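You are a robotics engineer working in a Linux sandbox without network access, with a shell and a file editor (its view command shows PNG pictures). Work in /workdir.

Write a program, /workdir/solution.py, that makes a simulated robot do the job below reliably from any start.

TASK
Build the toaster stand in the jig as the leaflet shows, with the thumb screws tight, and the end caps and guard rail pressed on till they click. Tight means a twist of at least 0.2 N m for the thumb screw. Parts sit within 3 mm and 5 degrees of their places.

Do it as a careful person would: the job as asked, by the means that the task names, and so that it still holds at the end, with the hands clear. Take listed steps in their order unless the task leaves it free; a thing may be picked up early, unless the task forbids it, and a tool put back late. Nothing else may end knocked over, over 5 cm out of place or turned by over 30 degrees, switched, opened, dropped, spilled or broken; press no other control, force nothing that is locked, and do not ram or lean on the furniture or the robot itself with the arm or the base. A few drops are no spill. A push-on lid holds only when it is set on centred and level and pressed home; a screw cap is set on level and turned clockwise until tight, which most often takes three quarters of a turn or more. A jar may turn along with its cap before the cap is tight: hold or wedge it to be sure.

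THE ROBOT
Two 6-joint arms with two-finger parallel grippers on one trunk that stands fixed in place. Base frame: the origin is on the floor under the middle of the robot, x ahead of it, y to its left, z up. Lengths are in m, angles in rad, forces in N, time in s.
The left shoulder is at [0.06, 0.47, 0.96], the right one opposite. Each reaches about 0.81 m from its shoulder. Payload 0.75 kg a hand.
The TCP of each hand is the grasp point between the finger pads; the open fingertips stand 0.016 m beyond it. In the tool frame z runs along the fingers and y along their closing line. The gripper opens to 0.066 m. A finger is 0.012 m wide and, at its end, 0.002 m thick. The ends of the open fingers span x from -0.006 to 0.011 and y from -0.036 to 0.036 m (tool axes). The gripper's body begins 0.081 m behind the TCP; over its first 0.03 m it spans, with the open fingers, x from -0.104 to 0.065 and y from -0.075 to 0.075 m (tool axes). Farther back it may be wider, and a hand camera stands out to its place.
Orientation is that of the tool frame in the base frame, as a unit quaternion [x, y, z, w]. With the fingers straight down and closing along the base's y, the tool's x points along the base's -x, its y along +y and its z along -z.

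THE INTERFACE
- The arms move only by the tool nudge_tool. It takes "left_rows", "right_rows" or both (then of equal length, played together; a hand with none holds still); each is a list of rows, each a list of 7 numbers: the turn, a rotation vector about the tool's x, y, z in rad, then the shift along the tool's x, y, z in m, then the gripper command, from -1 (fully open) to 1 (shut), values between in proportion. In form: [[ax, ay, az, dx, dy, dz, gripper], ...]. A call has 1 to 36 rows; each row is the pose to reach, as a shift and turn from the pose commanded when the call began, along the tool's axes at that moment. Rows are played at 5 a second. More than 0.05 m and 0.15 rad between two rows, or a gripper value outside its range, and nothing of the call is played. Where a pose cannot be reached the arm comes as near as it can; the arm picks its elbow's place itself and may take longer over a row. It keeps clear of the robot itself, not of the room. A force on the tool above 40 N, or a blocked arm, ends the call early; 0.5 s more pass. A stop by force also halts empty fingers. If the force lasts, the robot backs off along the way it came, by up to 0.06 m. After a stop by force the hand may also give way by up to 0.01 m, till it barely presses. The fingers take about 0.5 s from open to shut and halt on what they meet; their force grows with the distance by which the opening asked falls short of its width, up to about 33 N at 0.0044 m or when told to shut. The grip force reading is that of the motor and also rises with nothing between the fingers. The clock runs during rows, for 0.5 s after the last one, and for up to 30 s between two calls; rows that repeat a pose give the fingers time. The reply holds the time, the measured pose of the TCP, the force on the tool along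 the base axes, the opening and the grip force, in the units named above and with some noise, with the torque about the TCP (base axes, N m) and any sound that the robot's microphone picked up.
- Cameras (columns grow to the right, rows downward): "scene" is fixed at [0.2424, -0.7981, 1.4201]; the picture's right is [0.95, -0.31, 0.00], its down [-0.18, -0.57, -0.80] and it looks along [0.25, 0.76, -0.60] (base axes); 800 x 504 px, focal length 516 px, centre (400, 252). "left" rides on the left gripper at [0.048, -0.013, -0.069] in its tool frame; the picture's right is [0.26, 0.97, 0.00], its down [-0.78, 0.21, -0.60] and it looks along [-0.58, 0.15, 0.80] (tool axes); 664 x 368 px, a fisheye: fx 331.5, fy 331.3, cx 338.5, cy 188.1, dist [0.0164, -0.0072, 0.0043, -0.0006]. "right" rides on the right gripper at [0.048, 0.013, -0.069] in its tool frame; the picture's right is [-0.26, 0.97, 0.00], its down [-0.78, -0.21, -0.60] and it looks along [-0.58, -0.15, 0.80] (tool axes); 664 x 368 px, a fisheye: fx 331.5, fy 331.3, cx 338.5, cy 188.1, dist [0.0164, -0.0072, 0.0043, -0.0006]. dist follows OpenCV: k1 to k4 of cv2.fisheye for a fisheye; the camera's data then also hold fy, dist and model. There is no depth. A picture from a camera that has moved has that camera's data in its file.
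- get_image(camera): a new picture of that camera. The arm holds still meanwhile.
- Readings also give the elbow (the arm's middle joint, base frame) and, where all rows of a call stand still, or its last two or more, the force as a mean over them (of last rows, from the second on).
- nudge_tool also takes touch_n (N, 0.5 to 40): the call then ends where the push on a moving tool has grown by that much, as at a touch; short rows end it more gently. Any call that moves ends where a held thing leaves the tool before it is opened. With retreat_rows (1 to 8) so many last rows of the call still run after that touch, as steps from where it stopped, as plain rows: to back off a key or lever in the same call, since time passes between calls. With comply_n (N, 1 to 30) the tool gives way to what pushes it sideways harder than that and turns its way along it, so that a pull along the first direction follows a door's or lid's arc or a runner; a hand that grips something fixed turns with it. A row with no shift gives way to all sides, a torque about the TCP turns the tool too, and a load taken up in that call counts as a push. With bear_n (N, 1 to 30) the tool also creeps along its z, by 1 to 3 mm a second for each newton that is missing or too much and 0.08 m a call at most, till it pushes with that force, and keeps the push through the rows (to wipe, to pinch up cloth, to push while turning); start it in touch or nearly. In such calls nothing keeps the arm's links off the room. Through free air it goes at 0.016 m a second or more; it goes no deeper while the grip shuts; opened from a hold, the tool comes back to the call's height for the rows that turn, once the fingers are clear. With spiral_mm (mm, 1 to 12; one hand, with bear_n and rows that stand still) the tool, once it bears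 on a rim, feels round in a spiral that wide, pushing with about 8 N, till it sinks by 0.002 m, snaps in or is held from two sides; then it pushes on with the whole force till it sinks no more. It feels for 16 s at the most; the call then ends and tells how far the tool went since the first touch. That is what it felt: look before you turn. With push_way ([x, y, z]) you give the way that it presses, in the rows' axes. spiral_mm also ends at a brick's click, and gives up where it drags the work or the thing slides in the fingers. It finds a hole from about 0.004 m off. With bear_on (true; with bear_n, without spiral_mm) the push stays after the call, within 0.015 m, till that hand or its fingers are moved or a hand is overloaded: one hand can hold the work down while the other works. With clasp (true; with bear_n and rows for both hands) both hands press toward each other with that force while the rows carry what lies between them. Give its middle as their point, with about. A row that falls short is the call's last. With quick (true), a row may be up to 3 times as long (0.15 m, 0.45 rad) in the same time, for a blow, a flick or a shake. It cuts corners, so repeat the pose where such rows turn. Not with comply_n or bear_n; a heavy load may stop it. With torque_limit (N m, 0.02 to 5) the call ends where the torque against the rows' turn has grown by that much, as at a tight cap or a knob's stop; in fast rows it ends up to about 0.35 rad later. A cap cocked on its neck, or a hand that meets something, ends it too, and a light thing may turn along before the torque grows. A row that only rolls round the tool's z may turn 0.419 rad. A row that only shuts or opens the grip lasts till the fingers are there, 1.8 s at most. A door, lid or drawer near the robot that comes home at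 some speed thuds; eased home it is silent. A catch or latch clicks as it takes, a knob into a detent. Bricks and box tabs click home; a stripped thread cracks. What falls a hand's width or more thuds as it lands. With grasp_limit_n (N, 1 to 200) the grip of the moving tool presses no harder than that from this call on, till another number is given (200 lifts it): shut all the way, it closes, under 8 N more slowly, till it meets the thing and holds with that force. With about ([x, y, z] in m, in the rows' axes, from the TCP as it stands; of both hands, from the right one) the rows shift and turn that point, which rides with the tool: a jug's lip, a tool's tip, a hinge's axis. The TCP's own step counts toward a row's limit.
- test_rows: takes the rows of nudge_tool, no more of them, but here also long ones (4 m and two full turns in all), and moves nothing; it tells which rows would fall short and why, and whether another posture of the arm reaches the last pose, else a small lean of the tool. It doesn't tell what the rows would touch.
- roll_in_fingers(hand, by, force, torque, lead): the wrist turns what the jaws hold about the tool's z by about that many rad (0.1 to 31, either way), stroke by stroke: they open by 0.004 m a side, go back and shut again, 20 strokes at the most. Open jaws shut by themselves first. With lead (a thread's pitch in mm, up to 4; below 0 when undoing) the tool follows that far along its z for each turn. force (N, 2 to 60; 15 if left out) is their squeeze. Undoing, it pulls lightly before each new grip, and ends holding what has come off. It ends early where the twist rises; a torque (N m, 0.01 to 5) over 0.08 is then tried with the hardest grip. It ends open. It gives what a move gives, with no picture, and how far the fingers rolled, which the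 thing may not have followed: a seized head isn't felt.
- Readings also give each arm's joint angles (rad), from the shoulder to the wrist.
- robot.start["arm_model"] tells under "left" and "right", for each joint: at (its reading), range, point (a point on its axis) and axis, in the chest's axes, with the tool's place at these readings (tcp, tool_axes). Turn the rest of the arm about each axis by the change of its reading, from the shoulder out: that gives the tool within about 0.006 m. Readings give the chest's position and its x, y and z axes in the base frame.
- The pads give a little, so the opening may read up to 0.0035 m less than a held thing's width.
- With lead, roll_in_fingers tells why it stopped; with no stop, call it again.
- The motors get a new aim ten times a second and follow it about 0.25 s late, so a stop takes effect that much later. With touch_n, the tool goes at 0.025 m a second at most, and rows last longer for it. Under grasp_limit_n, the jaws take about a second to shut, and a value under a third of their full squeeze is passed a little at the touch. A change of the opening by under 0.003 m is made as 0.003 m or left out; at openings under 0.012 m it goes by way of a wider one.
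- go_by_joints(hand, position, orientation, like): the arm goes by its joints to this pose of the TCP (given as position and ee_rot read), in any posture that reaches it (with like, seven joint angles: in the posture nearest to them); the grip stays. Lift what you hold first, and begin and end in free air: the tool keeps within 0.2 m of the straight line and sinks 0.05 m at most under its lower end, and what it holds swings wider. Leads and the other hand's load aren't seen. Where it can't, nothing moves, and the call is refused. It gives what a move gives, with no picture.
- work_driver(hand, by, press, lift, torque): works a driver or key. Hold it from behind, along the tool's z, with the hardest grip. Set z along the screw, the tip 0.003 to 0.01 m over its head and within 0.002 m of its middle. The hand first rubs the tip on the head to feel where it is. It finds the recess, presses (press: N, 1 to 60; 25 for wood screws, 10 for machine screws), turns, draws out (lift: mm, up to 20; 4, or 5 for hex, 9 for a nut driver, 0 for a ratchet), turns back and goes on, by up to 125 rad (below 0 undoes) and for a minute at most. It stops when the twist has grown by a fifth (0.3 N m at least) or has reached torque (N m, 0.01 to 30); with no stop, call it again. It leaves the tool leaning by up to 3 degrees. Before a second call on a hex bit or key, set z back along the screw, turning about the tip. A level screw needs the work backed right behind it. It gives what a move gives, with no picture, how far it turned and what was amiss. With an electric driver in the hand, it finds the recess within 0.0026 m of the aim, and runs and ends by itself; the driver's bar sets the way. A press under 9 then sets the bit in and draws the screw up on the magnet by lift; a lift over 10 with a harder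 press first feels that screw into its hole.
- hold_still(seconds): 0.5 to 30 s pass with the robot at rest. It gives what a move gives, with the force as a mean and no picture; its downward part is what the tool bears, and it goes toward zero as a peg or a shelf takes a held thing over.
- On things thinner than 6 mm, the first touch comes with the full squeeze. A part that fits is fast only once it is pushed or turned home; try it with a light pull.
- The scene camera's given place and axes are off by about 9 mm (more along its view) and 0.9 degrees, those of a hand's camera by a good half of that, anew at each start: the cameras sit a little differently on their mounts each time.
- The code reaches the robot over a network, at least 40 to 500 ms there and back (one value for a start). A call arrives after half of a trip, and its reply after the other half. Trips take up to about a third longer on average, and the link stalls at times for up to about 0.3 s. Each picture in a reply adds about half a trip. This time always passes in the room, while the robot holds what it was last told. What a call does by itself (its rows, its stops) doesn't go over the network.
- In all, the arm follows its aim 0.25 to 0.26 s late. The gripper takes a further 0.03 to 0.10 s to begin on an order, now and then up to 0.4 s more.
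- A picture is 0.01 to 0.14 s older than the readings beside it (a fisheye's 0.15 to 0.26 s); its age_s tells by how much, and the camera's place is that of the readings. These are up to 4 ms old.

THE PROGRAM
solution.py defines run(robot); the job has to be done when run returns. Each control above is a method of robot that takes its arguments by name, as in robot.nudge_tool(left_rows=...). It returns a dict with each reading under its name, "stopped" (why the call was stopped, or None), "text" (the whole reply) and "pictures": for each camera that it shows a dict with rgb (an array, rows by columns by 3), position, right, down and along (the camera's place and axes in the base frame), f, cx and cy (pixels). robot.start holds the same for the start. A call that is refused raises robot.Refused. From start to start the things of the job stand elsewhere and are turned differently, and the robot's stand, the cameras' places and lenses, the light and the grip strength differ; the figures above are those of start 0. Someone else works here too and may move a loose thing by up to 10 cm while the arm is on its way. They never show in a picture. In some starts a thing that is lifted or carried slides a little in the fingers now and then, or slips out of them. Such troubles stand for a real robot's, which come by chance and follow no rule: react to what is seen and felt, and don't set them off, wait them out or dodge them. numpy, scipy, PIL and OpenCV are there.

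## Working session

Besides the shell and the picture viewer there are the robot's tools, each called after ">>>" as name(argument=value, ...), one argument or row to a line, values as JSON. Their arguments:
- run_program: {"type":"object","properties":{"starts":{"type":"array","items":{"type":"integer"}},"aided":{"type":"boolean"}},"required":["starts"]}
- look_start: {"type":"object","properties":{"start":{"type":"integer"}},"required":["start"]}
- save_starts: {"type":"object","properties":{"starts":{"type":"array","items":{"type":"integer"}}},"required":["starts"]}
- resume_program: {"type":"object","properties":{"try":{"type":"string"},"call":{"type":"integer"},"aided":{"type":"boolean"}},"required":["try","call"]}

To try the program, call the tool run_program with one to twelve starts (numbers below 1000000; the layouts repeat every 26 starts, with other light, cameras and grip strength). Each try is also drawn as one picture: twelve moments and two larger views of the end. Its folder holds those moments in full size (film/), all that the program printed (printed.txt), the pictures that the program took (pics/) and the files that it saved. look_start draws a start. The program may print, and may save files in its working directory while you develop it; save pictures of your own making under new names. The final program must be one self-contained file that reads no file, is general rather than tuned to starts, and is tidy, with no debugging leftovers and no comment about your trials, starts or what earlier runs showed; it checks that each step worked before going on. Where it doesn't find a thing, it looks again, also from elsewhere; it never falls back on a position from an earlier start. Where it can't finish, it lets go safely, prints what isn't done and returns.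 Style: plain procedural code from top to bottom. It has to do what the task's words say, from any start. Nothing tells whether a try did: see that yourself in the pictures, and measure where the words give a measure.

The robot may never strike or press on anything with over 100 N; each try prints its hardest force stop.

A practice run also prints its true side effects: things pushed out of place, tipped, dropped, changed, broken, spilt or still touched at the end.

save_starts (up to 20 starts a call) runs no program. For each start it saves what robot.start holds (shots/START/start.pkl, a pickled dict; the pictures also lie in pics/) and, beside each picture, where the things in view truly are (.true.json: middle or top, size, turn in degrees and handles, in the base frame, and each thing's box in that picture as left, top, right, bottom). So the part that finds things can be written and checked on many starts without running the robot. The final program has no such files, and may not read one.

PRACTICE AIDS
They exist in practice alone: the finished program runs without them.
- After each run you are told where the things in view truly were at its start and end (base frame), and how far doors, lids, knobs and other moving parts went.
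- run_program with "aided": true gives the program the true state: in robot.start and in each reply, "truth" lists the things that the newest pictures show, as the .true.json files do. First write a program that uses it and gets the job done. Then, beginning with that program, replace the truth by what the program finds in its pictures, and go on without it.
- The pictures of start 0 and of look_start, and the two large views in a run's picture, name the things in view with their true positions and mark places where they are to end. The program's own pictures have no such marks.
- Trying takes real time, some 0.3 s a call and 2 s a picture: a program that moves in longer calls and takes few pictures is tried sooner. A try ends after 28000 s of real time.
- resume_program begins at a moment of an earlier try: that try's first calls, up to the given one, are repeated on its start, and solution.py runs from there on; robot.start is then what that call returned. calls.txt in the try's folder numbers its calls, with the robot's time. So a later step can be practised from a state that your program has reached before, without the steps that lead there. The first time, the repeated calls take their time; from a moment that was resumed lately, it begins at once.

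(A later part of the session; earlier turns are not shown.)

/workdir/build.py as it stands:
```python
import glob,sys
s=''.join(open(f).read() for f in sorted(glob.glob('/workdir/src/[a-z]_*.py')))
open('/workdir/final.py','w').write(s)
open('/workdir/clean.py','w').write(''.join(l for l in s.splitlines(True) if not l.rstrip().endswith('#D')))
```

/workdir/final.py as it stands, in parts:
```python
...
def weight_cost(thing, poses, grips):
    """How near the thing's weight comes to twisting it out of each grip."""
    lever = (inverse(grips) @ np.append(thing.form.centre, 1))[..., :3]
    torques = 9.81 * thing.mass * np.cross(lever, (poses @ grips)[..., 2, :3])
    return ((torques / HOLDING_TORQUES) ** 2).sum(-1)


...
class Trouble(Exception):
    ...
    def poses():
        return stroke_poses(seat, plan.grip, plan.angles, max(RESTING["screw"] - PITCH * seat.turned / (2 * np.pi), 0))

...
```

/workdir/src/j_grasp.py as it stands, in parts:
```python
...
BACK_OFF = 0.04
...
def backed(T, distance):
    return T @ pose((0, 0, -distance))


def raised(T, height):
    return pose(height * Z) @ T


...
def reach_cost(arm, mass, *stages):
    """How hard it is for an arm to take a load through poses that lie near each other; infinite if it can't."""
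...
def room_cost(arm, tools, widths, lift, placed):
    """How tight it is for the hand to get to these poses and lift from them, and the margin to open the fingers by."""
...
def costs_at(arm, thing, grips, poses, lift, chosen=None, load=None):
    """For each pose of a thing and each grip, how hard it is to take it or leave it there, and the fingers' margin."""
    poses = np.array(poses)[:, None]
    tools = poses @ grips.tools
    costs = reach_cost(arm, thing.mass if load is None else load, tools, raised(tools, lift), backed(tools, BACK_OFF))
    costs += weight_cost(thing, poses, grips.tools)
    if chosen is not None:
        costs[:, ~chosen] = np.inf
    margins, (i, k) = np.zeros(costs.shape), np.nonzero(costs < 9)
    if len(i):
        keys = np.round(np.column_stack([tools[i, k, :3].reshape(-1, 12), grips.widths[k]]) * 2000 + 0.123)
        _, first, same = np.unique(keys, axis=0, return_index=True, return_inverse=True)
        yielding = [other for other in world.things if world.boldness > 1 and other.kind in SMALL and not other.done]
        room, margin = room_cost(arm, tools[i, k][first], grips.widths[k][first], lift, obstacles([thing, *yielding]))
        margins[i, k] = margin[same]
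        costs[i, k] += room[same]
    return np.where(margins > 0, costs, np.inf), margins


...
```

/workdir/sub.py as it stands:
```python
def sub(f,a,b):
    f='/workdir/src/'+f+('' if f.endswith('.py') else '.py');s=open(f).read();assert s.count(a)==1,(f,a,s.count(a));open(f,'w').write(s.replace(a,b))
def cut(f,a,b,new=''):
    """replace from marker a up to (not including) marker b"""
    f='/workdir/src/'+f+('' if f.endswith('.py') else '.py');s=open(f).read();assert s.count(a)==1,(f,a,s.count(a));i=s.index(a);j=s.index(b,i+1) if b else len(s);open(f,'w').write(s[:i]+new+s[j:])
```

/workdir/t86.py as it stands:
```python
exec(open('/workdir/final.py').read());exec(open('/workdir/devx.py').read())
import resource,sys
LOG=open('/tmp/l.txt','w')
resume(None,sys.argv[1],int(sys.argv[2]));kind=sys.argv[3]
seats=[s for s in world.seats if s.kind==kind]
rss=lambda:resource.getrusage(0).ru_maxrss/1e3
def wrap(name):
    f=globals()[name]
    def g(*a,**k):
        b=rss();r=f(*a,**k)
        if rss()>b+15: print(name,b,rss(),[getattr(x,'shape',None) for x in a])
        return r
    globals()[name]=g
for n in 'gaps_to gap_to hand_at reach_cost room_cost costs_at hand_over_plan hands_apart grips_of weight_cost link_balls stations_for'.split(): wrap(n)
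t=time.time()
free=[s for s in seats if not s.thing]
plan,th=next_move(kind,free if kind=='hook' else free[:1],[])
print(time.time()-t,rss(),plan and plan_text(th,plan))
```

```bash
cd /workdir && python - <<'E'
exec(open('sub.py').read())
cut('src/j_grasp.py','''    poses = np.array(poses)[:, None]
    tools = poses @ grips.tools
    costs = reach_cost(arm, thing.mass if load''','''        _, first, same = np.unique(keys''','''    poses, chosen = np.array(poses)[:, None], slice(None) if chosen is None else chosen
    costs, tools = np.full((len(poses), len(grips.costs)), np.inf), poses @ grips.tools[chosen]
    costs[:, chosen] = reach_cost(arm, thing.mass if load is None else load, tools, raised(tools, lift), backed(tools, BACK_OFF))
    costs[:, chosen] += weight_cost(thing, poses, grips.tools[chosen])
    margins, (i, k) = np.zeros(costs.shape), np.nonzero(costs < 9)
    if len(i):
        tools = poses[i, 0] @ grips.tools[k]
        keys = np.round(np.column_stack([tools[:, :3].reshape(-1, 12), grips.widths[k]]) * 2000 + 0.123)
''')
sub('src/j_grasp.py','room_cost(arm, tools[i, k][first], grips','room_cost(arm, tools[first], grips')
E
cat sub.py; grep -n "def costs_at" -A18 src/j_grasp.py; python build.py; timeout 400 python t86.py 039_start153 362 screw; grep -h "slide" runs/039_start142/log.txt runs/039_start112/log.txt | cut -c1-120; cat src/b_forms.py | sed -n 1,136p
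```

```text
def sub(f,a,b):
    f='/workdir/src/'+f+('' if f.endswith('.py') else '.py');s=open(f).read();assert s.count(a)==1,(f,a,s.count(a));open(f,'w').write(s.replace(a,b))
def cut(f,a,b,new=''):
    """replace from marker a up to (not including) marker b"""
    f='/workdir/src/'+f+('' if f.endswith('.py') else '.py');s=open(f).read();assert s.count(a)==1,(f,a,s.count(a));i=s.index(a);j=s.index(b,i+1) if b else len(s);open(f,'w').write(s[:i]+new+s[j:])
134:def costs_at(arm, thing, grips, poses, lift, chosen=None, load=None):
135-    """For each pose of a thing and each grip, how hard it is to take it or leave it there, and the fingers' margin."""
136-    poses = np.array(poses)[:, None]
137-    tools = poses @ grips.tools
138-    costs = reach_cost(arm, thing.mass if load is None else load, tools, raised(tools, lift), backed(tools, BACK_OFF))
139-    costs += weight_cost(thing, poses, grips.tools)
140-    if chosen is not None:
141-        costs[:, ~chosen] = np.inf
142-    margins, (i, k) = np.zeros(costs.shape), np.nonzero(costs < 9)
143-    if len(i):
144-        keys = np.round(np.column_stack([tools[i, k, :3].reshape(-1, 12), grips.widths[k]]) * 2000 + 0.123)
145-        _, first, same = np.unique(keys, axis=0, return_index=True, return_inverse=True)
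146-        yielding = [other for other in world.things if world.boldness > 1 and other.kind in SMALL and not other.done]
147-        room, margin = room_cost(arm, tools[i, k][first], grips.widths[k][first], lift, obstacles([thing, *yielding]))
148-        margins[i, k] = margin[same]
149-        costs[i, k] += room[same]
150-    return np.where(margins > 0, costs, np.inf), margins
151-
152-
grips_of 100.592 123.568 [None]
reach_cost 123.568 164.452 [None, None, (24, 1816, 4, 4), (24, 1816, 4, 4), (24, 1816, 4, 4)]
costs_at 123.568 164.452 [None, None, None, (24, 4, 4), None, None]
reach_cost 164.672 250.096 [None, None, (3135, 45, 4, 4), (3135, 45, 4, 4)]
hand_over_plan 164.452 330.568 [None, None, None, None, None]
reach_cost 330.568 832.548 [None, None, (245, 1816, 4, 4), (245, 1816, 4, 4), (245, 1816, 4, 4)]
costs_at 330.568 832.548 [None, None, None, None, None, (1816,)]
8.900434732437134 847.52 direct 0.67 r t49 az104 m9 [ 2  1 27] -> r t50 az75 m9 [ 2  1 27] back right thumb screw
1210 2997/162 CK slide_jig
1217 3007/162 slide [-31.4 -29.3 0.0] [0.0 0.0 0.0] -0.29 [-6.7 -1.1 6.5]
1220 3014/163 slide [-31.2 -28.9 0.0] [-2.2 -2.1 0.0] -0.07 [28.1 2.8 -15.8]
1223 3021/163 slide [-30.3 -29.1 -0.0] [-4.0 -4.3 0.0] -0.18 [28.1 7.6 -17.5]
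1226 3028/164 slide [-29.3 -29.1 -0.0] [-5.8 -6.5 0.0] -0.35 [25.7 10.4 -14.3]
1229 3036/164 slide [-25.6 -29.2 -0.0] [-6.4 -8.7 0.0] -0.92 [32.4 10.5 -15.7]
1232 3043/164 slide [-23.5 -28.9 -0.0] [-7.5 -10.8 0.0] -1.16 [33.0 11.2 -12.0]
1235 3052/165 slide [-20.7 -28.6 -0.0] [-8.2 -13.1 0.0] -1.57 [27.0 13.0 -11.3]
1238 3059/165 slide [-16.9 -27.2 -0.0] [-8.2 -15.0 0.0] -1.97 [32.0 13.5 -3.3]
1241 3067/165 slide [-14.3 -26.1 -0.0] [-8.7 -17.1 0.0] -2.26 [33.2 16.5 -3.5]
1244 3076/166 slide [-11.1 -24.4 -0.0] [-8.7 -19.1 0.0] -2.55 [31.3 17.0 -3.1]
1247 3083/166 slide [-8.3 -21.7 -0.0] [-8.7 -20.8 0.0] -2.65 [29.7 18.0 -2.9]
1250 3091/166 slide [-5.3 -18.9 -0.0] [-8.5 -22.4 0.0] -2.72 [29.6 18.2 -3.0]
1253 3098/167 slide [-3.6 -16.9 -0.0] [-8.0 -22.6 0.0] -2.69 [26.2 20.2 3.0]
1256 3105/167 slide [-3.5 -16.9 0.0] [-7.6 -22.8 0.0] -2.64 [29.3 21.9 0.7]
1259 3111/167 slide [-3.4 -16.9 0.0] [-7.3 -22.9 0.0] -2.65 [26.0 22.6 2.5]
1262 3118/168 slide [-3.3 -16.9 0.0] [-7.0 -23.0 0.0] -2.66 [20.4 23.0 3.8]
1265 3125/168 slide [-3.3 -16.9 0.0] [-6.7 -23.0 0.0] -2.65 [22.2 23.3 1.8]
1268 3131/168 slide [-3.2 -16.9 0.0] [-6.5 -23.1 0.0] -2.62 [10.3 23.4 4.8]
1271 3138/169 slide [-3.2 -16.9 0.0] [-6.2 -23.2 0.0] -2.62 [8.6 24.9 5.4]
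1274 3144/169 slide [-3.2 -16.9 0.0] [-6.1 -23.2 0.0] -2.62 [23.1 21.8 4.1]
1025 3053/135 CK slide_jig
1031 3063/135 slide [-30.4 -30.5 -0.0] [0.0 0.0 0.0] -0.53 [-9.0 -1.0 5.2]
1034 3072/136 slide [-30.4 -30.3 -0.0] [-1.9 -2.3 0.0] -0.38 [26.8 7.0 -17.5]
1037 3083/136 slide [-28.6 -30.3 -0.0] [-3.4 -4.5 0.0] -0.61 [25.4 9.9 -15.7]
1040 3093/136 slide [-27.0 -30.1 -0.0] [-4.8 -6.8 0.0] -0.88 [28.7 11.4 -15.2]
1043 3105/137 slide [-24.5 -29.7 -0.0] [-5.8 -9.0 0.0] -1.14 [30.1 13.6 -14.5]
1046 3117/137 slide [-21.6 -29.1 -0.0] [-6.5 -11.1 0.0] -1.53 [28.9 14.4 -7.1]
1049 3128/137 slide [-18.5 -28.1 -0.0] [-6.9 -13.2 0.0] -1.93 [27.5 16.0 -3.7]
1052 3140/138 slide [-14.8 -26.2 -0.0] [-6.9 -14.9 0.0] -2.29 [29.3 17.7 -3.9]
1055 3151/138 slide [-12.1 -24.2 -0.0] [-7.1 -16.7 0.0] -2.51 [24.5 17.8 -1.1]
1058 3162/138 slide [-9.1 -21.0 0.0] [-7.1 -18.1 0.0] -2.56 [24.9 19.4 -1.6]
1061 3173/139 slide [-6.0 -17.9 0.0] [-6.9 -19.5 0.0] -2.73 [22.9 20.4 -1.5]
1064 3183/139 slide [-5.0 -16.9 0.0] [-7.4 -22.0 0.0] -2.76 [22.6 21.9 3.8]
1067 3194/139 slide [-2.7 -12.8 0.0] [-7.2 -22.9 0.0] -2.51 [26.2 21.1 1.7]
1070 3206/140 slide [-2.6 -13.0 0.0] [-6.9 -23.0 0.0] -2.53 [23.9 24.8 3.5]
1073 3218/140 slide [-2.4 -12.8 0.0] [-6.6 -23.1 0.0] -2.51 [19.3 26.5 4.0]
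1076 3229/140 slide [-2.4 -12.6 0.0] [-6.4 -23.1 0.0] -2.55 [16.5 26.4 4.8]
1079 3240/141 slide [-2.3 -12.5 0.0] [-6.1 -23.2 0.0] -2.54 [13.8 27.0 6.3]
1082 3251/141 slide [-2.3 -12.4 0.0] [-5.9 -23.3 0.0] -2.54 [15.4 26.5 4.6]
1085 3262/141 slide [-2.4 -12.1 0.0] [-5.8 -23.3 0.0] -2.56 [16.2 24.8 5.4]
1088 3274/141 slide [-2.4 -12.1 0.0] [-5.7 -23.3 0.0] -2.58 [18.4 25.6 4.1]


# ---------------------------------------------------------------- the things (sizes in mm, z up)

TABLE = 0.74
SIDES = (-1, 1)
SMALL = ("cap", "screw", "hook")
POST_X, FRAME_Y = 102.5, 140
SOCKETS = np.array([(x * POST_X, y * FRAME_Y, 30) for x in SIDES for y in SIDES]) * MM
BRACE_X = (60, 0, -60)
SCREW_X = 45
BUSH_X, BUSH_Y = 79, 100
POCKET_X, POCKET_PITCH = -98.3, 50


def wire(path, radius, tone="steel"):
    return [rod(a, b, radius, tone) for a, b in zip(path, path[1:])]


def jig_pieces():
    pieces = [box(0, 0, 125, 170, 0, 12, "steel")]
    for x in SIDES:
        for y in SIDES:
            pieces += [box(x * POST_X, y * FRAME_Y, 14, 14, 12, 48, "orange"),
                       mark(oblong(x * POST_X, y * FRAME_Y, 10.2, 10.2, 48))]
    return pieces


def frame_pieces():
    """The posts stand on z = 0 and the tabs point along y."""
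    pieces = [box(x * POST_X, 0, 7.5, 7.5, 0, 205, "dark") for x in SIDES]
    pieces += [box(0, 0, 96, 7.47, low, low + 15, "dark") for low in (46, 155)]
    for x in BRACE_X:
        pieces += [box(x, 16.7, 8, 9.3, 46, 49, "dark"), rod((x, 20, 49), (x, 20, 62), 3, "steel"),
                   rod((x, 20, 62), (x, 20, 67), 3, "steel", 1)]
    pieces += [rod((0, 0, 170), (0, 0, 177), 4, "steel"), rod((0, 0, 177), (0, 0, 182), 4, "steel", 1.3)]
    return pieces + [mark(circle((x * SCREW_X, 0, 170), 3.3)) for x in SIDES]


def brace_pieces():
    return [box(0, 0, 129, 7.5, -7.5, 7.5, "dark")] + [mark(circle((x * 120, 0, 7.5), 3.5)) for x in SIDES]


def shelf_pieces():
    """The pockets are on the side of -x."""
    pieces = [box(0, 0, 91.9, 167.9, 0.1, 4, "dark")]
    for side in SIDES:
        pieces += [box(side * 91, 0, 1, 168, 0, 18, "dark"), box(0, side * 167, 91.97, 1, 0, 18, "dark"),
                   rod((BUSH_X, side * BUSH_Y, 4), (BUSH_X, side * BUSH_Y, 17.7), 6.8, "plain"),
                   mark(circle((BUSH_X, side * BUSH_Y, 17.8), 7))]
        pieces += [mark(circle((x * SCREW_X, side * FRAME_Y, 4), 3.8 if x else 4.4)) for x in (-1, 0, 1)]
    for k in range(-2, 3):
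        pieces += [box(POCKET_X, k * POCKET_PITCH, 6.3, 8.5, 4, 18, "steel"),
                   mark(oblong(POCKET_X, k * POCKET_PITCH, 4.4, 6.6, 18))]
    return pieces


def screw_pieces():
    """The collar's underside is at z = 0."""
    return [rod((0, 0, 15), (0, 0, 27), 12.6, "brass"), rod((0, 0, 0), (0, 0, 15), 7, "steel"),
            rod((0, 0, -12), (0, 0, 0), 3, "steel")]


def rail_pieces():
    bend = [(88 + 12 * np.cos(a), 0, 49 + 12 * np.sin(a)) for a in np.linspace(0, np.pi / 2, 4)]
    half = [(BUSH_Y, 0, 4)] + bend
    tips = [rod((x * BUSH_Y, 0, 4), (x * BUSH_Y, 0, 0.5), 2.7, "steel", 2) for x in SIDES]
    return tips + wire(half + [(-x, y, z) for x, y, z in half[::-1]], 2.7)


def hook_pieces():
    """The tab hangs from the origin; the wire is on the side of -x."""
    bend = [(-21 + 10 * np.cos(a), 0, -32 - 10 * np.sin(a)) for a in np.linspace(0, np.pi, 7)]
    return [box(-5, 0, 9.6, 6.9, 0, 13, "white"), box(0, 0, 2.7, 5.1, -16.5, 0, "white"),
            *wire([(-11, 0, 0), *bend, (-31, 0, -24)], 1.5)]


def frame_tray_pieces():
    pieces = [box(0, 30.5, 150, 134.5, 0, 8.3, "wood")]
    for x in SIDES:
        pieces += [box(x * POST_X, y, 14, 14, 8.3, 28, "wood") for y in (-9, -74)]
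        pieces.append(box(x * 80, 98, 4, 55, 8.3, 16.5, "wood"))
    return pieces


def shelf_tray_pieces():
    bushes = [rod((x * BUSH_Y, 143, 8.3), (x * BUSH_Y, 143, 29), 8, "wood") for x in SIDES]
    return [box(0, 28, 175, 135, 0, 8.3, "wood")] + bushes + [box(x * 90, 6.5, 5, 85, 8.3, 20.3, "wood") for x in SIDES]


def small_tray_pieces():
    pieces = [box(32, 0, 55, 175, 0, 8.3, "wood"), box(81.5, 0, 4, 125, 8.3, 58.5, "wood")]
    pieces += [box(71.2, k * POCKET_PITCH, 6.3, 8.5, 44.5, 58.5, "wood") for k in range(-2, 3)]
    return pieces + [rod((0, 153 - 46.3 * k, 8.3), (0, 153 - 46.3 * k, 22.7), 10, "wood") for k in range(4)]


def finger_pieces(side):
    """One finger in the tool's axes, with its tip at y = 0."""
    sections = [(16, -0.3, 9.4, 0, 2.1), (-37, -18.6, 19.8, 5.3, 24), (-41, -20, 26, 5.7, 26),
                (-50, -23, 29.5, 6, 28), (-81, -25, 24, 6, 34)]
    rings = [oblong((a + b) / 2, side * (c + d) / 2, (b - a) / 2, (d - c) / 2, z) for z, a, b, c, d in sections]
    return [loft(a, b, "plain") for a, b in zip(rings, rings[1:])]


def finger_lines(side):
    """The edges of a finger that its own camera sees."""
    lines = [((9.7, 3, 13.4), (18.2, 20.6, -28)), ((8, 0.1, 16), (1.2, 0, 16)), ((-0.9, 0.2, 14.2), (-19.3, 5.1, -39)),
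             ((4.1, 2.2, -5.6), (10.6, 5.4, -38.2)), ((1.8, 2.2, -5.9), (-8.9, 5.1, -36.3))]
    return [mark(np.multiply(line, (1, side, 1)), unit(X - Z), closed=False) for line in lines]


def hand_pieces():
    return [box(0, 0, 30, 75, -108, -81, "plain"), box(0, 0, 28, 32, -215, -108, "plain"),
            box(-80, 0, 24, 22, -132, -86, "plain"), box(-45, 0, 20, 22, -135, -105, "plain")]


FORMS = {
    "jig": shape(jig_pieces(), 1.5),
    "frame": shape(frame_pieces(), 1.5),
    "brace": shape(brace_pieces(), 1.5),
    "shelf": shape(shelf_pieces(), 1.5),
    "screw": shape(screw_pieces(), 0.8),
    "cap": shape([box(0, 0, 10.9, 10.9, 0, 18, "teal"), mark(oblong(0, 0, 8, 8, 0), -Z)], 0.8),
    "rail": shape(rail_pieces(), 1.5),
    "hook": shape(hook_pieces(), 0.8),
    "frame tray": shape(frame_tray_pieces(), 2),
    "shelf tray": shape(shelf_tray_pieces(), 2),
    "small tray": shape(small_tray_pieces(), 2),
    "stand": shape([box(0, 0, 180, 600, 0, 840, "plain")] + [box(60, y * 470, 75, 75, 840, 1000, "plain") for y in SIDES]),
    "hand": shape(hand_pieces()),
    "link": shape([box(0, 0, 32, 32, -10, 300, "plain")]),
}
BRACE_HOLES = shape([mark(circle((x * 120, 0, z * 7.5), 3.5), z * Z) for x in SIDES for z in SIDES], 0.5)
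CAP_MOUTH = shape([mark(oblong(0, 0, 8, 8, 0), -Z)], 0.8)
FINGER_HULLS = {side: shape(finger_pieces(side)) for side in SIDES}
FINGER_LINES = {side: shape(finger_lines(side), 0.5) for side in SIDES}Traceback (most recent call last):
  File "<stdin>", line 2, in <module>
  File "<string>", line 5, in cut
FileNotFoundError: [Errno 2] No such file or directory: '/workdir/src/src/j_grasp.py'
```

```bash
cd /workdir && python - <<'E'
exec(open('sub.py').read())
cut('j_grasp','''    poses = np.array(poses)[:, None]
    tools = poses @ grips.tools
    costs = reach_cost(arm, thing.mass if load''','''        _, first, same = np.unique(keys''','''    poses, chosen = np.array(poses)[:, None], slice(None) if chosen is None else chosen
    costs, tools = np.full((len(poses), len(grips.costs)), np.inf), poses @ grips.tools[chosen]
    costs[:, chosen] = reach_cost(arm, thing.mass if load is None else load, tools, raised(tools, lift), backed(tools, BACK_OFF))
    costs[:, chosen] += weight_cost(thing, poses, grips.tools[chosen])
    margins, (i, k) = np.zeros(costs.shape), np.nonzero(costs < 9)
    if len(i):
        tools = poses[i, 0] @ grips.tools[k]
        keys = np.round(np.column_stack([tools[:, :3].reshape(-1, 12), grips.widths[k]]) * 2000 + 0.123)
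''')
sub('j_grasp','room_cost(arm, tools[i, k][first], grips','room_cost(arm, tools[first], grips')
E
python build.py; timeout 400 python t86.py 039_start153 362 screw; cat src/m_fasten.py src/k_seats.py; grep -n "def least_bend" -A6 src/*.py; ls shots/19/pics
```

```text
grips_of 101.0 123.968 [None]
reach_cost 123.968 164.9 [None, None, (24, 1816, 4, 4), (24, 1816, 4, 4), (24, 1816, 4, 4)]
costs_at 123.968 164.9 [None, None, None, (24, 4, 4), None, None]
reach_cost 167.544 250.396 [None, None, (3135, 45, 4, 4), (3135, 45, 4, 4)]
hand_over_plan 164.9 330.948 [None, None, None, None, None]
3.6352431774139404 330.948 direct 0.67 r t49 az104 m9 [ 2  1 27] -> r t50 az75 m9 [ 2  1 27] back right thumb screw


# ---------------------------------------------------------------- screws

KNOB, KNOB_MARGIN, STROKE_STEP, PITCH, TIGHT = 0.0252, 0.006, 6 * DEG, 0.001, 0.2


def screw_frame(seat):
    """The seat of a screw, with the base's axes as far as the shelf is level."""
    T = goal_of(seat)
    return pose(T[:3, 3], axes_from(T[:3, 2], Y))


def stroke_poses(seat, grip, angles, height):
    return np.array([screw_frame(seat) @ pose(height * Z, turn(angle * Z)) @ grip for angle in angles])


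def stroke_costs(arm, tools, screw):
    """How hard it is to have the open hand at each of a row of poses on a knob."""
    gaps = room_gap(hand_at(arm, tools, np.full(len(tools), KNOB + 2 * KNOB_MARGIN)), obstacles([screw]))
    return reach_cost(arm, 0, tools, raised(tools, 0.006), backed(tools, 0.02)) + 2 * ramp(gaps, 7 * MM, 0) + 9 * (gaps < 2 * MM)


def stroke_plan(arm, seat):
    """The grip on a knob and the angles, clockwise, of the stroke that turns it fastest and with most ease."""
    angles, best = -np.arange(81) * STROKE_STEP, Record(merit=0)
    for grip, _, cost in pinches((0, 0, 21), X, -Z, KNOB / MM, range(-85, 86, 5), [7, 11]):
        tools = stroke_poses(seat, grip, angles, 0)
        costs = stroke_costs(arm, tools, seat.thing) + cost
        swings = np.abs(np.diff(readings_for(arm, tools), axis=0)).max(1)
        for first in range(60):
            for last in range(first + 1, first + 21):
                if max(costs[first], costs[last]) > 5 or swings[last - 1] > 0.4:
                    break
                merit = (last - first) / (1 + costs[first:last + 1].max()) / (4 + 1.2 * np.maximum(swings[first:last], 0.15).sum())
                if merit > best.merit:
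                    best = Record(merit=merit, arm=arm, grip=grip, angles=angles[first:last + 1])
    return best


def swing(arm, poses, grip):
    """Shut or open the fingers, then go briskly through some poses; gives the twist about the upright at the end."""
    arm.grip = grip
    aims = aims_for(arm, paced(arm, readings_for(arm, poses), 2))
    return play(arm, np.vstack([arm.aim, aims, aims[-1]]), free=grip < 1, quick=True)[arm.name + "_wrist_torque"][2]


def start_thread(arm, seat):
    """Turn a screw that has just been set in, as far as the hand comes with it."""
    axis = screw_frame(seat)
    tools = np.array([turned(arm.pose, -k * STROKE_STEP * axis[:3, 2], axis[:3, 3]) for k in range(21)])
    q = readings_for(arm, tools)
    easy = (stroke_costs(arm, tools, arm.held) < 4) & (gap_between(arm, q) > 0.02)
    count = np.cumprod(easy[1:] & (np.abs(np.diff(q, axis=0)).max(1) < 0.4)).sum()
    if count:
        follow(arm, paced(arm, readings_for(arm, raised(tools[:count + 1], -2 * MM))), free=False)
    seat.turned = count * STROKE_STEP


def return_stroke(arm, poses):
    swing(arm, poses[::-1], grip_for(KNOB + 2 * KNOB_MARGIN))
    across, along = off_target(arm, poses[0], [PADS], poses[0][:3, 2])
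    if across > 2 * MM or abs(along) > 2.5 * MM:
        approach(arm, poses[0], 0, 1.2 * MM)


def twist_borne(arm, poses):
    """The most twist that the shut fingers put on a knob, over what the same steps take with open fingers."""
    felt = []
    for grip in (arm.grip, 1.0):
        felt.append([swing(arm, poses[k:k + 2], grip) for k in range(len(poses) - 1)])
        return_stroke(arm, poses)
    trace("twists", np.array(felt) * 10)  #D
    return np.max(np.subtract(felt[1], felt[0]))


def tighten(seat):
    """Turn a screw stroke by stroke till it is down and the fingers, at their hardest grip, slip on its knob."""
    screw = seat.thing
    plan = max((stroke_plan(arm, seat) for arm in world.arms.values()), key=lambda each: each.merit)
    if not plan.merit:
        raise Trouble("it is out of reach")
    arm, twists = plan.arm, []
    trace("stroke", arm.name, plan.merit, plan.angles[[0, -1]] / DEG, np.arccos(-plan.grip[2, 2]) / DEG)  #D

    def poses():
        return stroke_poses(seat, plan.grip, plan.angles, max(RESTING["screw"] - PITCH * seat.turned / (2 * np.pi), 0))

    if gap_between(arm, readings_for(arm, poses())).min() < FAR:
        park(other_arm(arm))
    arm.grip = grip_for(KNOB + 2 * KNOB_MARGIN)
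    go_to(arm, backed(poses()[0], BACK_OFF))
    look_at(arm.name, screw)
    if not (approach(arm, poses()[0], 0.02, 1.5 * MM) and approach(arm, poses()[0], 0, 1.2 * MM)):
        let_go(arm, KNOB + 2 * KNOB_MARGIN)
        raise Trouble("the fingers do not get to its knob")
    down, twist = 2 * np.pi * RESTING["screw"] / PITCH, 0
    for last in max(seat.turned, down) + np.array([1.2, 2.5, 4, 7]):
        for _ in range(200):
            if seat.turned > last:
                break
            twists.append(swing(arm, raised(poses(), -1.5 * MM), 1.0))
            seat.turned += np.ptp(plan.angles)
            return_stroke(arm, poses())
            if len(twists) > 4 and min(twists[-2:]) > np.median(twists) + TIGHT:
                break
        trace("turned", seat.turned / 2 / np.pi, np.array(twists[-8:]) * 10, np.median(twists or [0]))  #D
        twist = twist_borne(arm, poses()[:6])
        if twist > TIGHT + 0.03:
            break
    glide(arm, backed(arm.pose, BACK_OFF))
    unsettle_stand()
    set_place(screw, raised(goal_of(seat), 0.003), size_of(1, (0.5, 0.5, 3)), seat.base)
    for watcher, far in ((arm, 0.16), (other_arm(arm), 0.2), (arm, 0.25)):
        if go_to_see(watcher, carry(goal_of(seat), (0, 0, 0.014)), 0.1, far, [carry(goal_of(seat), (0, 0, 0.2))], 10 * DEG):
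            view = look_at(watcher.name, screw)
            trace("down?", view.fits[screw.name], height_over(screw, goal_of(seat)) / MM, twist, snap(view))  #D
            if shows(view, screw) and height_over(screw, goal_of(seat)) < 1.5 * MM:
                break
    else:
        seat.turned = down * (1 - height_over(screw, goal_of(seat)) / RESTING["screw"])
        raise Trouble("it has not gone down")
    if twist < TIGHT:
        raise Trouble("it is not felt to be tight")
    seat.fast = True


# ---------------------------------------------------------------- push fits

def press(arm, point, forces):
    """Bear down on a point harder and harder till it clicks; the aims allow for the give of the joints."""
    q, clicks, height = arm.q, world.clicks, arm.pose[2, 3]
    give = give_under(arm, -Z, point)
    for force in forces:
        aim = np.clip(aims_for(arm, q[None])[0] + force * give, LOW - 0.1, HIGH)
        reply = play(arm, np.linspace(arm.aim, aim, 4)[[1, 2, 3, 3]], free=False)
        rd(arm, "press %d sunk %.1f" % (force, (height - arm.pose[2, 3]) / MM))  #D
        if world.clicks > clicks or reply["stopped"] or arm.pose[2, 3] < height - 7 * MM:
            break
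    follow(arm, [arm.q, arm.q], free=False)
    unsettle_stand()
    return world.clicks > clicks


def press_on_top(seat):
    """Press a part home with the tips of the shut fingers."""
    thing = seat.thing
    top = np.array([0, 0, thing.form.high[2]])
    azimuths = range(0, 180, 10) if seat.kind == "cap" else range(-40, 41, 10)
    tilts = range(-80, 81, 10) if seat.kind == "cap" else (-75, -65, -55, 55, 65, 75)
    tools = place(thing) @ [grip for a in azimuths for grip, _, _ in pinches(top / MM, turn(a * DEG * Z) @ X, -Z, 0, tilts, [12])]
    options = []
    for arm in world.arms.values():
        touching = tools.copy()
        for _ in range(12):
            touching[room_gap(hand_at(arm, touching, np.zeros(len(tools))), [(thing.form, place(thing))]) < 0, 2, 3] += MM
        costs = reach_cost(arm, 0, touching, raised(touching, 0.02), raised(touching, -0.03)) + RANDOM.random(len(tools))
        costs += room_cost(arm, raised(touching, -2 * MM), np.full(len(tools), -2 * MARGINS[-1]), 0.02, obstacles([thing]))[0]
        options.append((costs.min(), arm, touching[costs.argmin()]))
    cost, arm, T = min(options, key=lambda option: option[0])
    if not np.isfinite(cost):
        raise Trouble("it is out of reach")
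    arm.grip, grip = 1.0, inverse(place(thing)) @ T
    go_to(arm, raised(T, 0.02))
    look_at(arm.name, thing)
    T = place(thing) @ grip
    bring(arm, raised(T, 0.004), [PADS], -Z, 1.2 * MM, 3)
    glide(arm, raised(T, -0.003), speed=0.15, free=False)
    seat.fast = press(arm, carry(place(thing), top), (15, 22, 29, 35, 40))
    glide(arm, raised(T, 0.03), free=False)
    if not seat.fast:
        raise Trouble("it has not clicked")


# ---------------------------------------------------------------- where the parts belong

# For each kind: how deep it sinks from first touch to its seat, and the points of it that have to find their holes.
DEPTHS = {"frame": 0.036, "brace": 0.018, "shelf": 0.035, "screw": 0.012, "cap": 0.01, "rail": 0.014, "hook": 0.0165}
TIPS = {"frame": [(x * POST_X, 0, 0) for x in SIDES], "brace": [(x * 120, 0, -7.5) for x in SIDES],
        "shelf": [(0, y * FRAME_Y, 0) for y in SIDES], "screw": [(0, 0, -12)], "cap": oblong(0, 0, 8, 8, 0),
        "rail": [(x * BUSH_Y, 0, 0) for x in SIDES], "hook": oblong(0, 0, 2.7, 5.1, -16.5)}
HOOK_POINTS = np.array([(-14, 0, 7), (-13, 0, -12), (-21, 0, -42), (-31, 0, -25)]) * MM
RESTING = {"screw": 0.006, "cap": 0.001, "rail": 0.001}
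TURNS = {"brace": 2, "rail": 2, "cap": 4, "screw": 24}


def hover_of(kind):
    """How high over its seat a part is first brought; the shelf's far side may droop."""
    return DEPTHS[kind] + (0.04 if kind == "shelf" else 0.012)


def tips_of(kind):
    return np.multiply(TIPS[kind], MM)


def ends_of(kind, T):
    """For each tip of a long part at a pose, some points from there upward."""
    return [tip + np.outer((0.003, 0.015, 0.03), Z) for tip in carry(T, tips_of(kind))]


def seat(kind, name, base, at, yaw=0):
    """A place for a part on a base thing, in mm and degrees."""
    return Record(kind=kind, name=name, base=base, pose=pose(np.multiply(at, MM), turn(yaw * DEG * Z)), thing=None, pins=None,
                  turns=0, fast=False, turned=0.0, rest=RESTING.get(kind, 0.0) * ("tray" not in base.kind))


def mounted(kind):
    return [each.thing for each in world.seats if each.kind == kind and each.thing]


def seats_for(kind):
    """The places of one step of the leaflet, the farthest from the robot first."""
    jig, names = things_of("jig")[0], {-1: "right", 1: "left"}
    if kind == "frame":
        return [seat(kind, f"{names[y]} side frame", jig, (0, y * FRAME_Y, 12), 90 + 90 * y) for y in (1, -1)]
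    frames = sorted(mounted("frame"), key=lambda frame: place(frame)[1, 3])
    if kind == "brace":
        seats = [seat(kind, f"{name} cross brace", jig, (x, 0, 68.5), 90) for name, x in zip(("back", "middle", "front"), BRACE_X)]
        for each, x in zip(seats, BRACE_X):
            each.pins = [(frames[0], (x, 20, 56.5)), (frames[1], (-x, 20, 56.5))]
        return seats
    if kind == "shelf":
        seats = [seat(kind, "shelf", jig, (0, 0, 182))]
        seats[0].pins = [(frame, (0, 0, 170)) for frame in frames]
        return seats
    corners = [(x, y, f"{row} {names[y]}") for x, row in ((1, "back"), (-1, "front")) for y in SIDES]
    if kind == "cap":
        return [seat(kind, name + " end cap", frames[y > 0], (-y * x * POST_X, 0, 195)) for x, y, name in corners]
    shelf = mounted("shelf")[0]
    if kind == "screw":
        return [seat(kind, name + " thumb screw", shelf, (x * SCREW_X, y * FRAME_Y, 4)) for x, y, name in corners]
    if kind == "rail":
        return [seat(kind, "guard rail", shelf, (BUSH_X, 0, 4), 90)]
    return [seat(kind, f"hook {k + 3}", shelf, (POCKET_X, k * POCKET_PITCH, 18)) for k in range(-2, 3)]


def goal_of(seat, turns=0):
    """The pose of a part in its seat; a part that spans the frames goes by where their pins truly are."""
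    T = place(seat.base) @ seat.pose
    if seat.pins:
        a, b = (carry(place(frame), np.multiply(point, MM)) for frame, point in seat.pins)
        T = turned(pose((a + b) / 2, T[:3, :3]), np.cross(place(seat.base)[:3, 1], unit(b - a)))
    return T @ pose(R=turn(2 * np.pi * turns / TURNS.get(seat.kind, 1) * Z))


def ways_into(seats, cost=0.0):
    return [Record(pose=goal_of(seat, turns), seat=seat, turns=turns, cost=cost)
            for seat in seats for turns in range(TURNS.get(seat.kind, 1))]


def lodgings_for(thing, seats):
    """Other free places in which a part can be left standing, to be taken anew."""
    kind = thing.kind
    if thing.lodged or kind not in ("brace", *SMALL):
        return []
    places = [each for each in world.seats if each.kind == kind and not any(each is wanted for wanted in seats)]
    if kind in ("screw", "hook"):
        places += [seat(kind, "place in the tray", tray, at) for tray in things_of("small tray") for at in TRAY_PLACES[kind][2]]
    others = [(other.form, place(other)) for other in world.things if other.kind in (kind, *SMALL) and other is not thing]
    return ways_into([each for each in places if gaps_to(placed_balls(goal_of(each), thing.form.balls), others).min() > 5 * MM], 0.5)


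def plan_for(thing, seats, shunned=()):
    if thing.kind == "screw" and not in_hand(thing):
        thing.pose = thing.pose @ pose(R=turn(np.arctan2(-place(thing)[2, 0], place(thing)[2, 1]) * Z))
    goals = ways_into(seats) or stations_for(thing)
    plan = goals and plan_move(thing, goals, lodgings_for(thing, seats), shunned)
    if not plan and thing.kind == "shelf" and world.boldness > 1 and not in_hand(thing):
        return drawing_plan(thing, [place(thing), drawn_forth(place(thing))])
    return plan
src/f_plan.py:130:def least_bend(mass):
src/f_plan.py-131-    """With the elbow straighter than this, friction and a load together read as a force that stops the arm."""
src/f_plan.py-132-    return 4.4 * mass - 0.6 - 0.1 * world.boldness
src/f_plan.py-133-
src/f_plan.py-134-
src/f_plan.py-135-def joint_span(a, b):
src/f_plan.py-136-    return np.linalg.norm((a - b) * (0.6, 0.5, 0.35, 0.15, 0.2, 0.13), axis=-1)
000_left.json
000_left.png
000_left.true.json
000_right.json
000_right.png
000_right.true.json
000_scene.json
000_scene.png
000_scene.true.json
```

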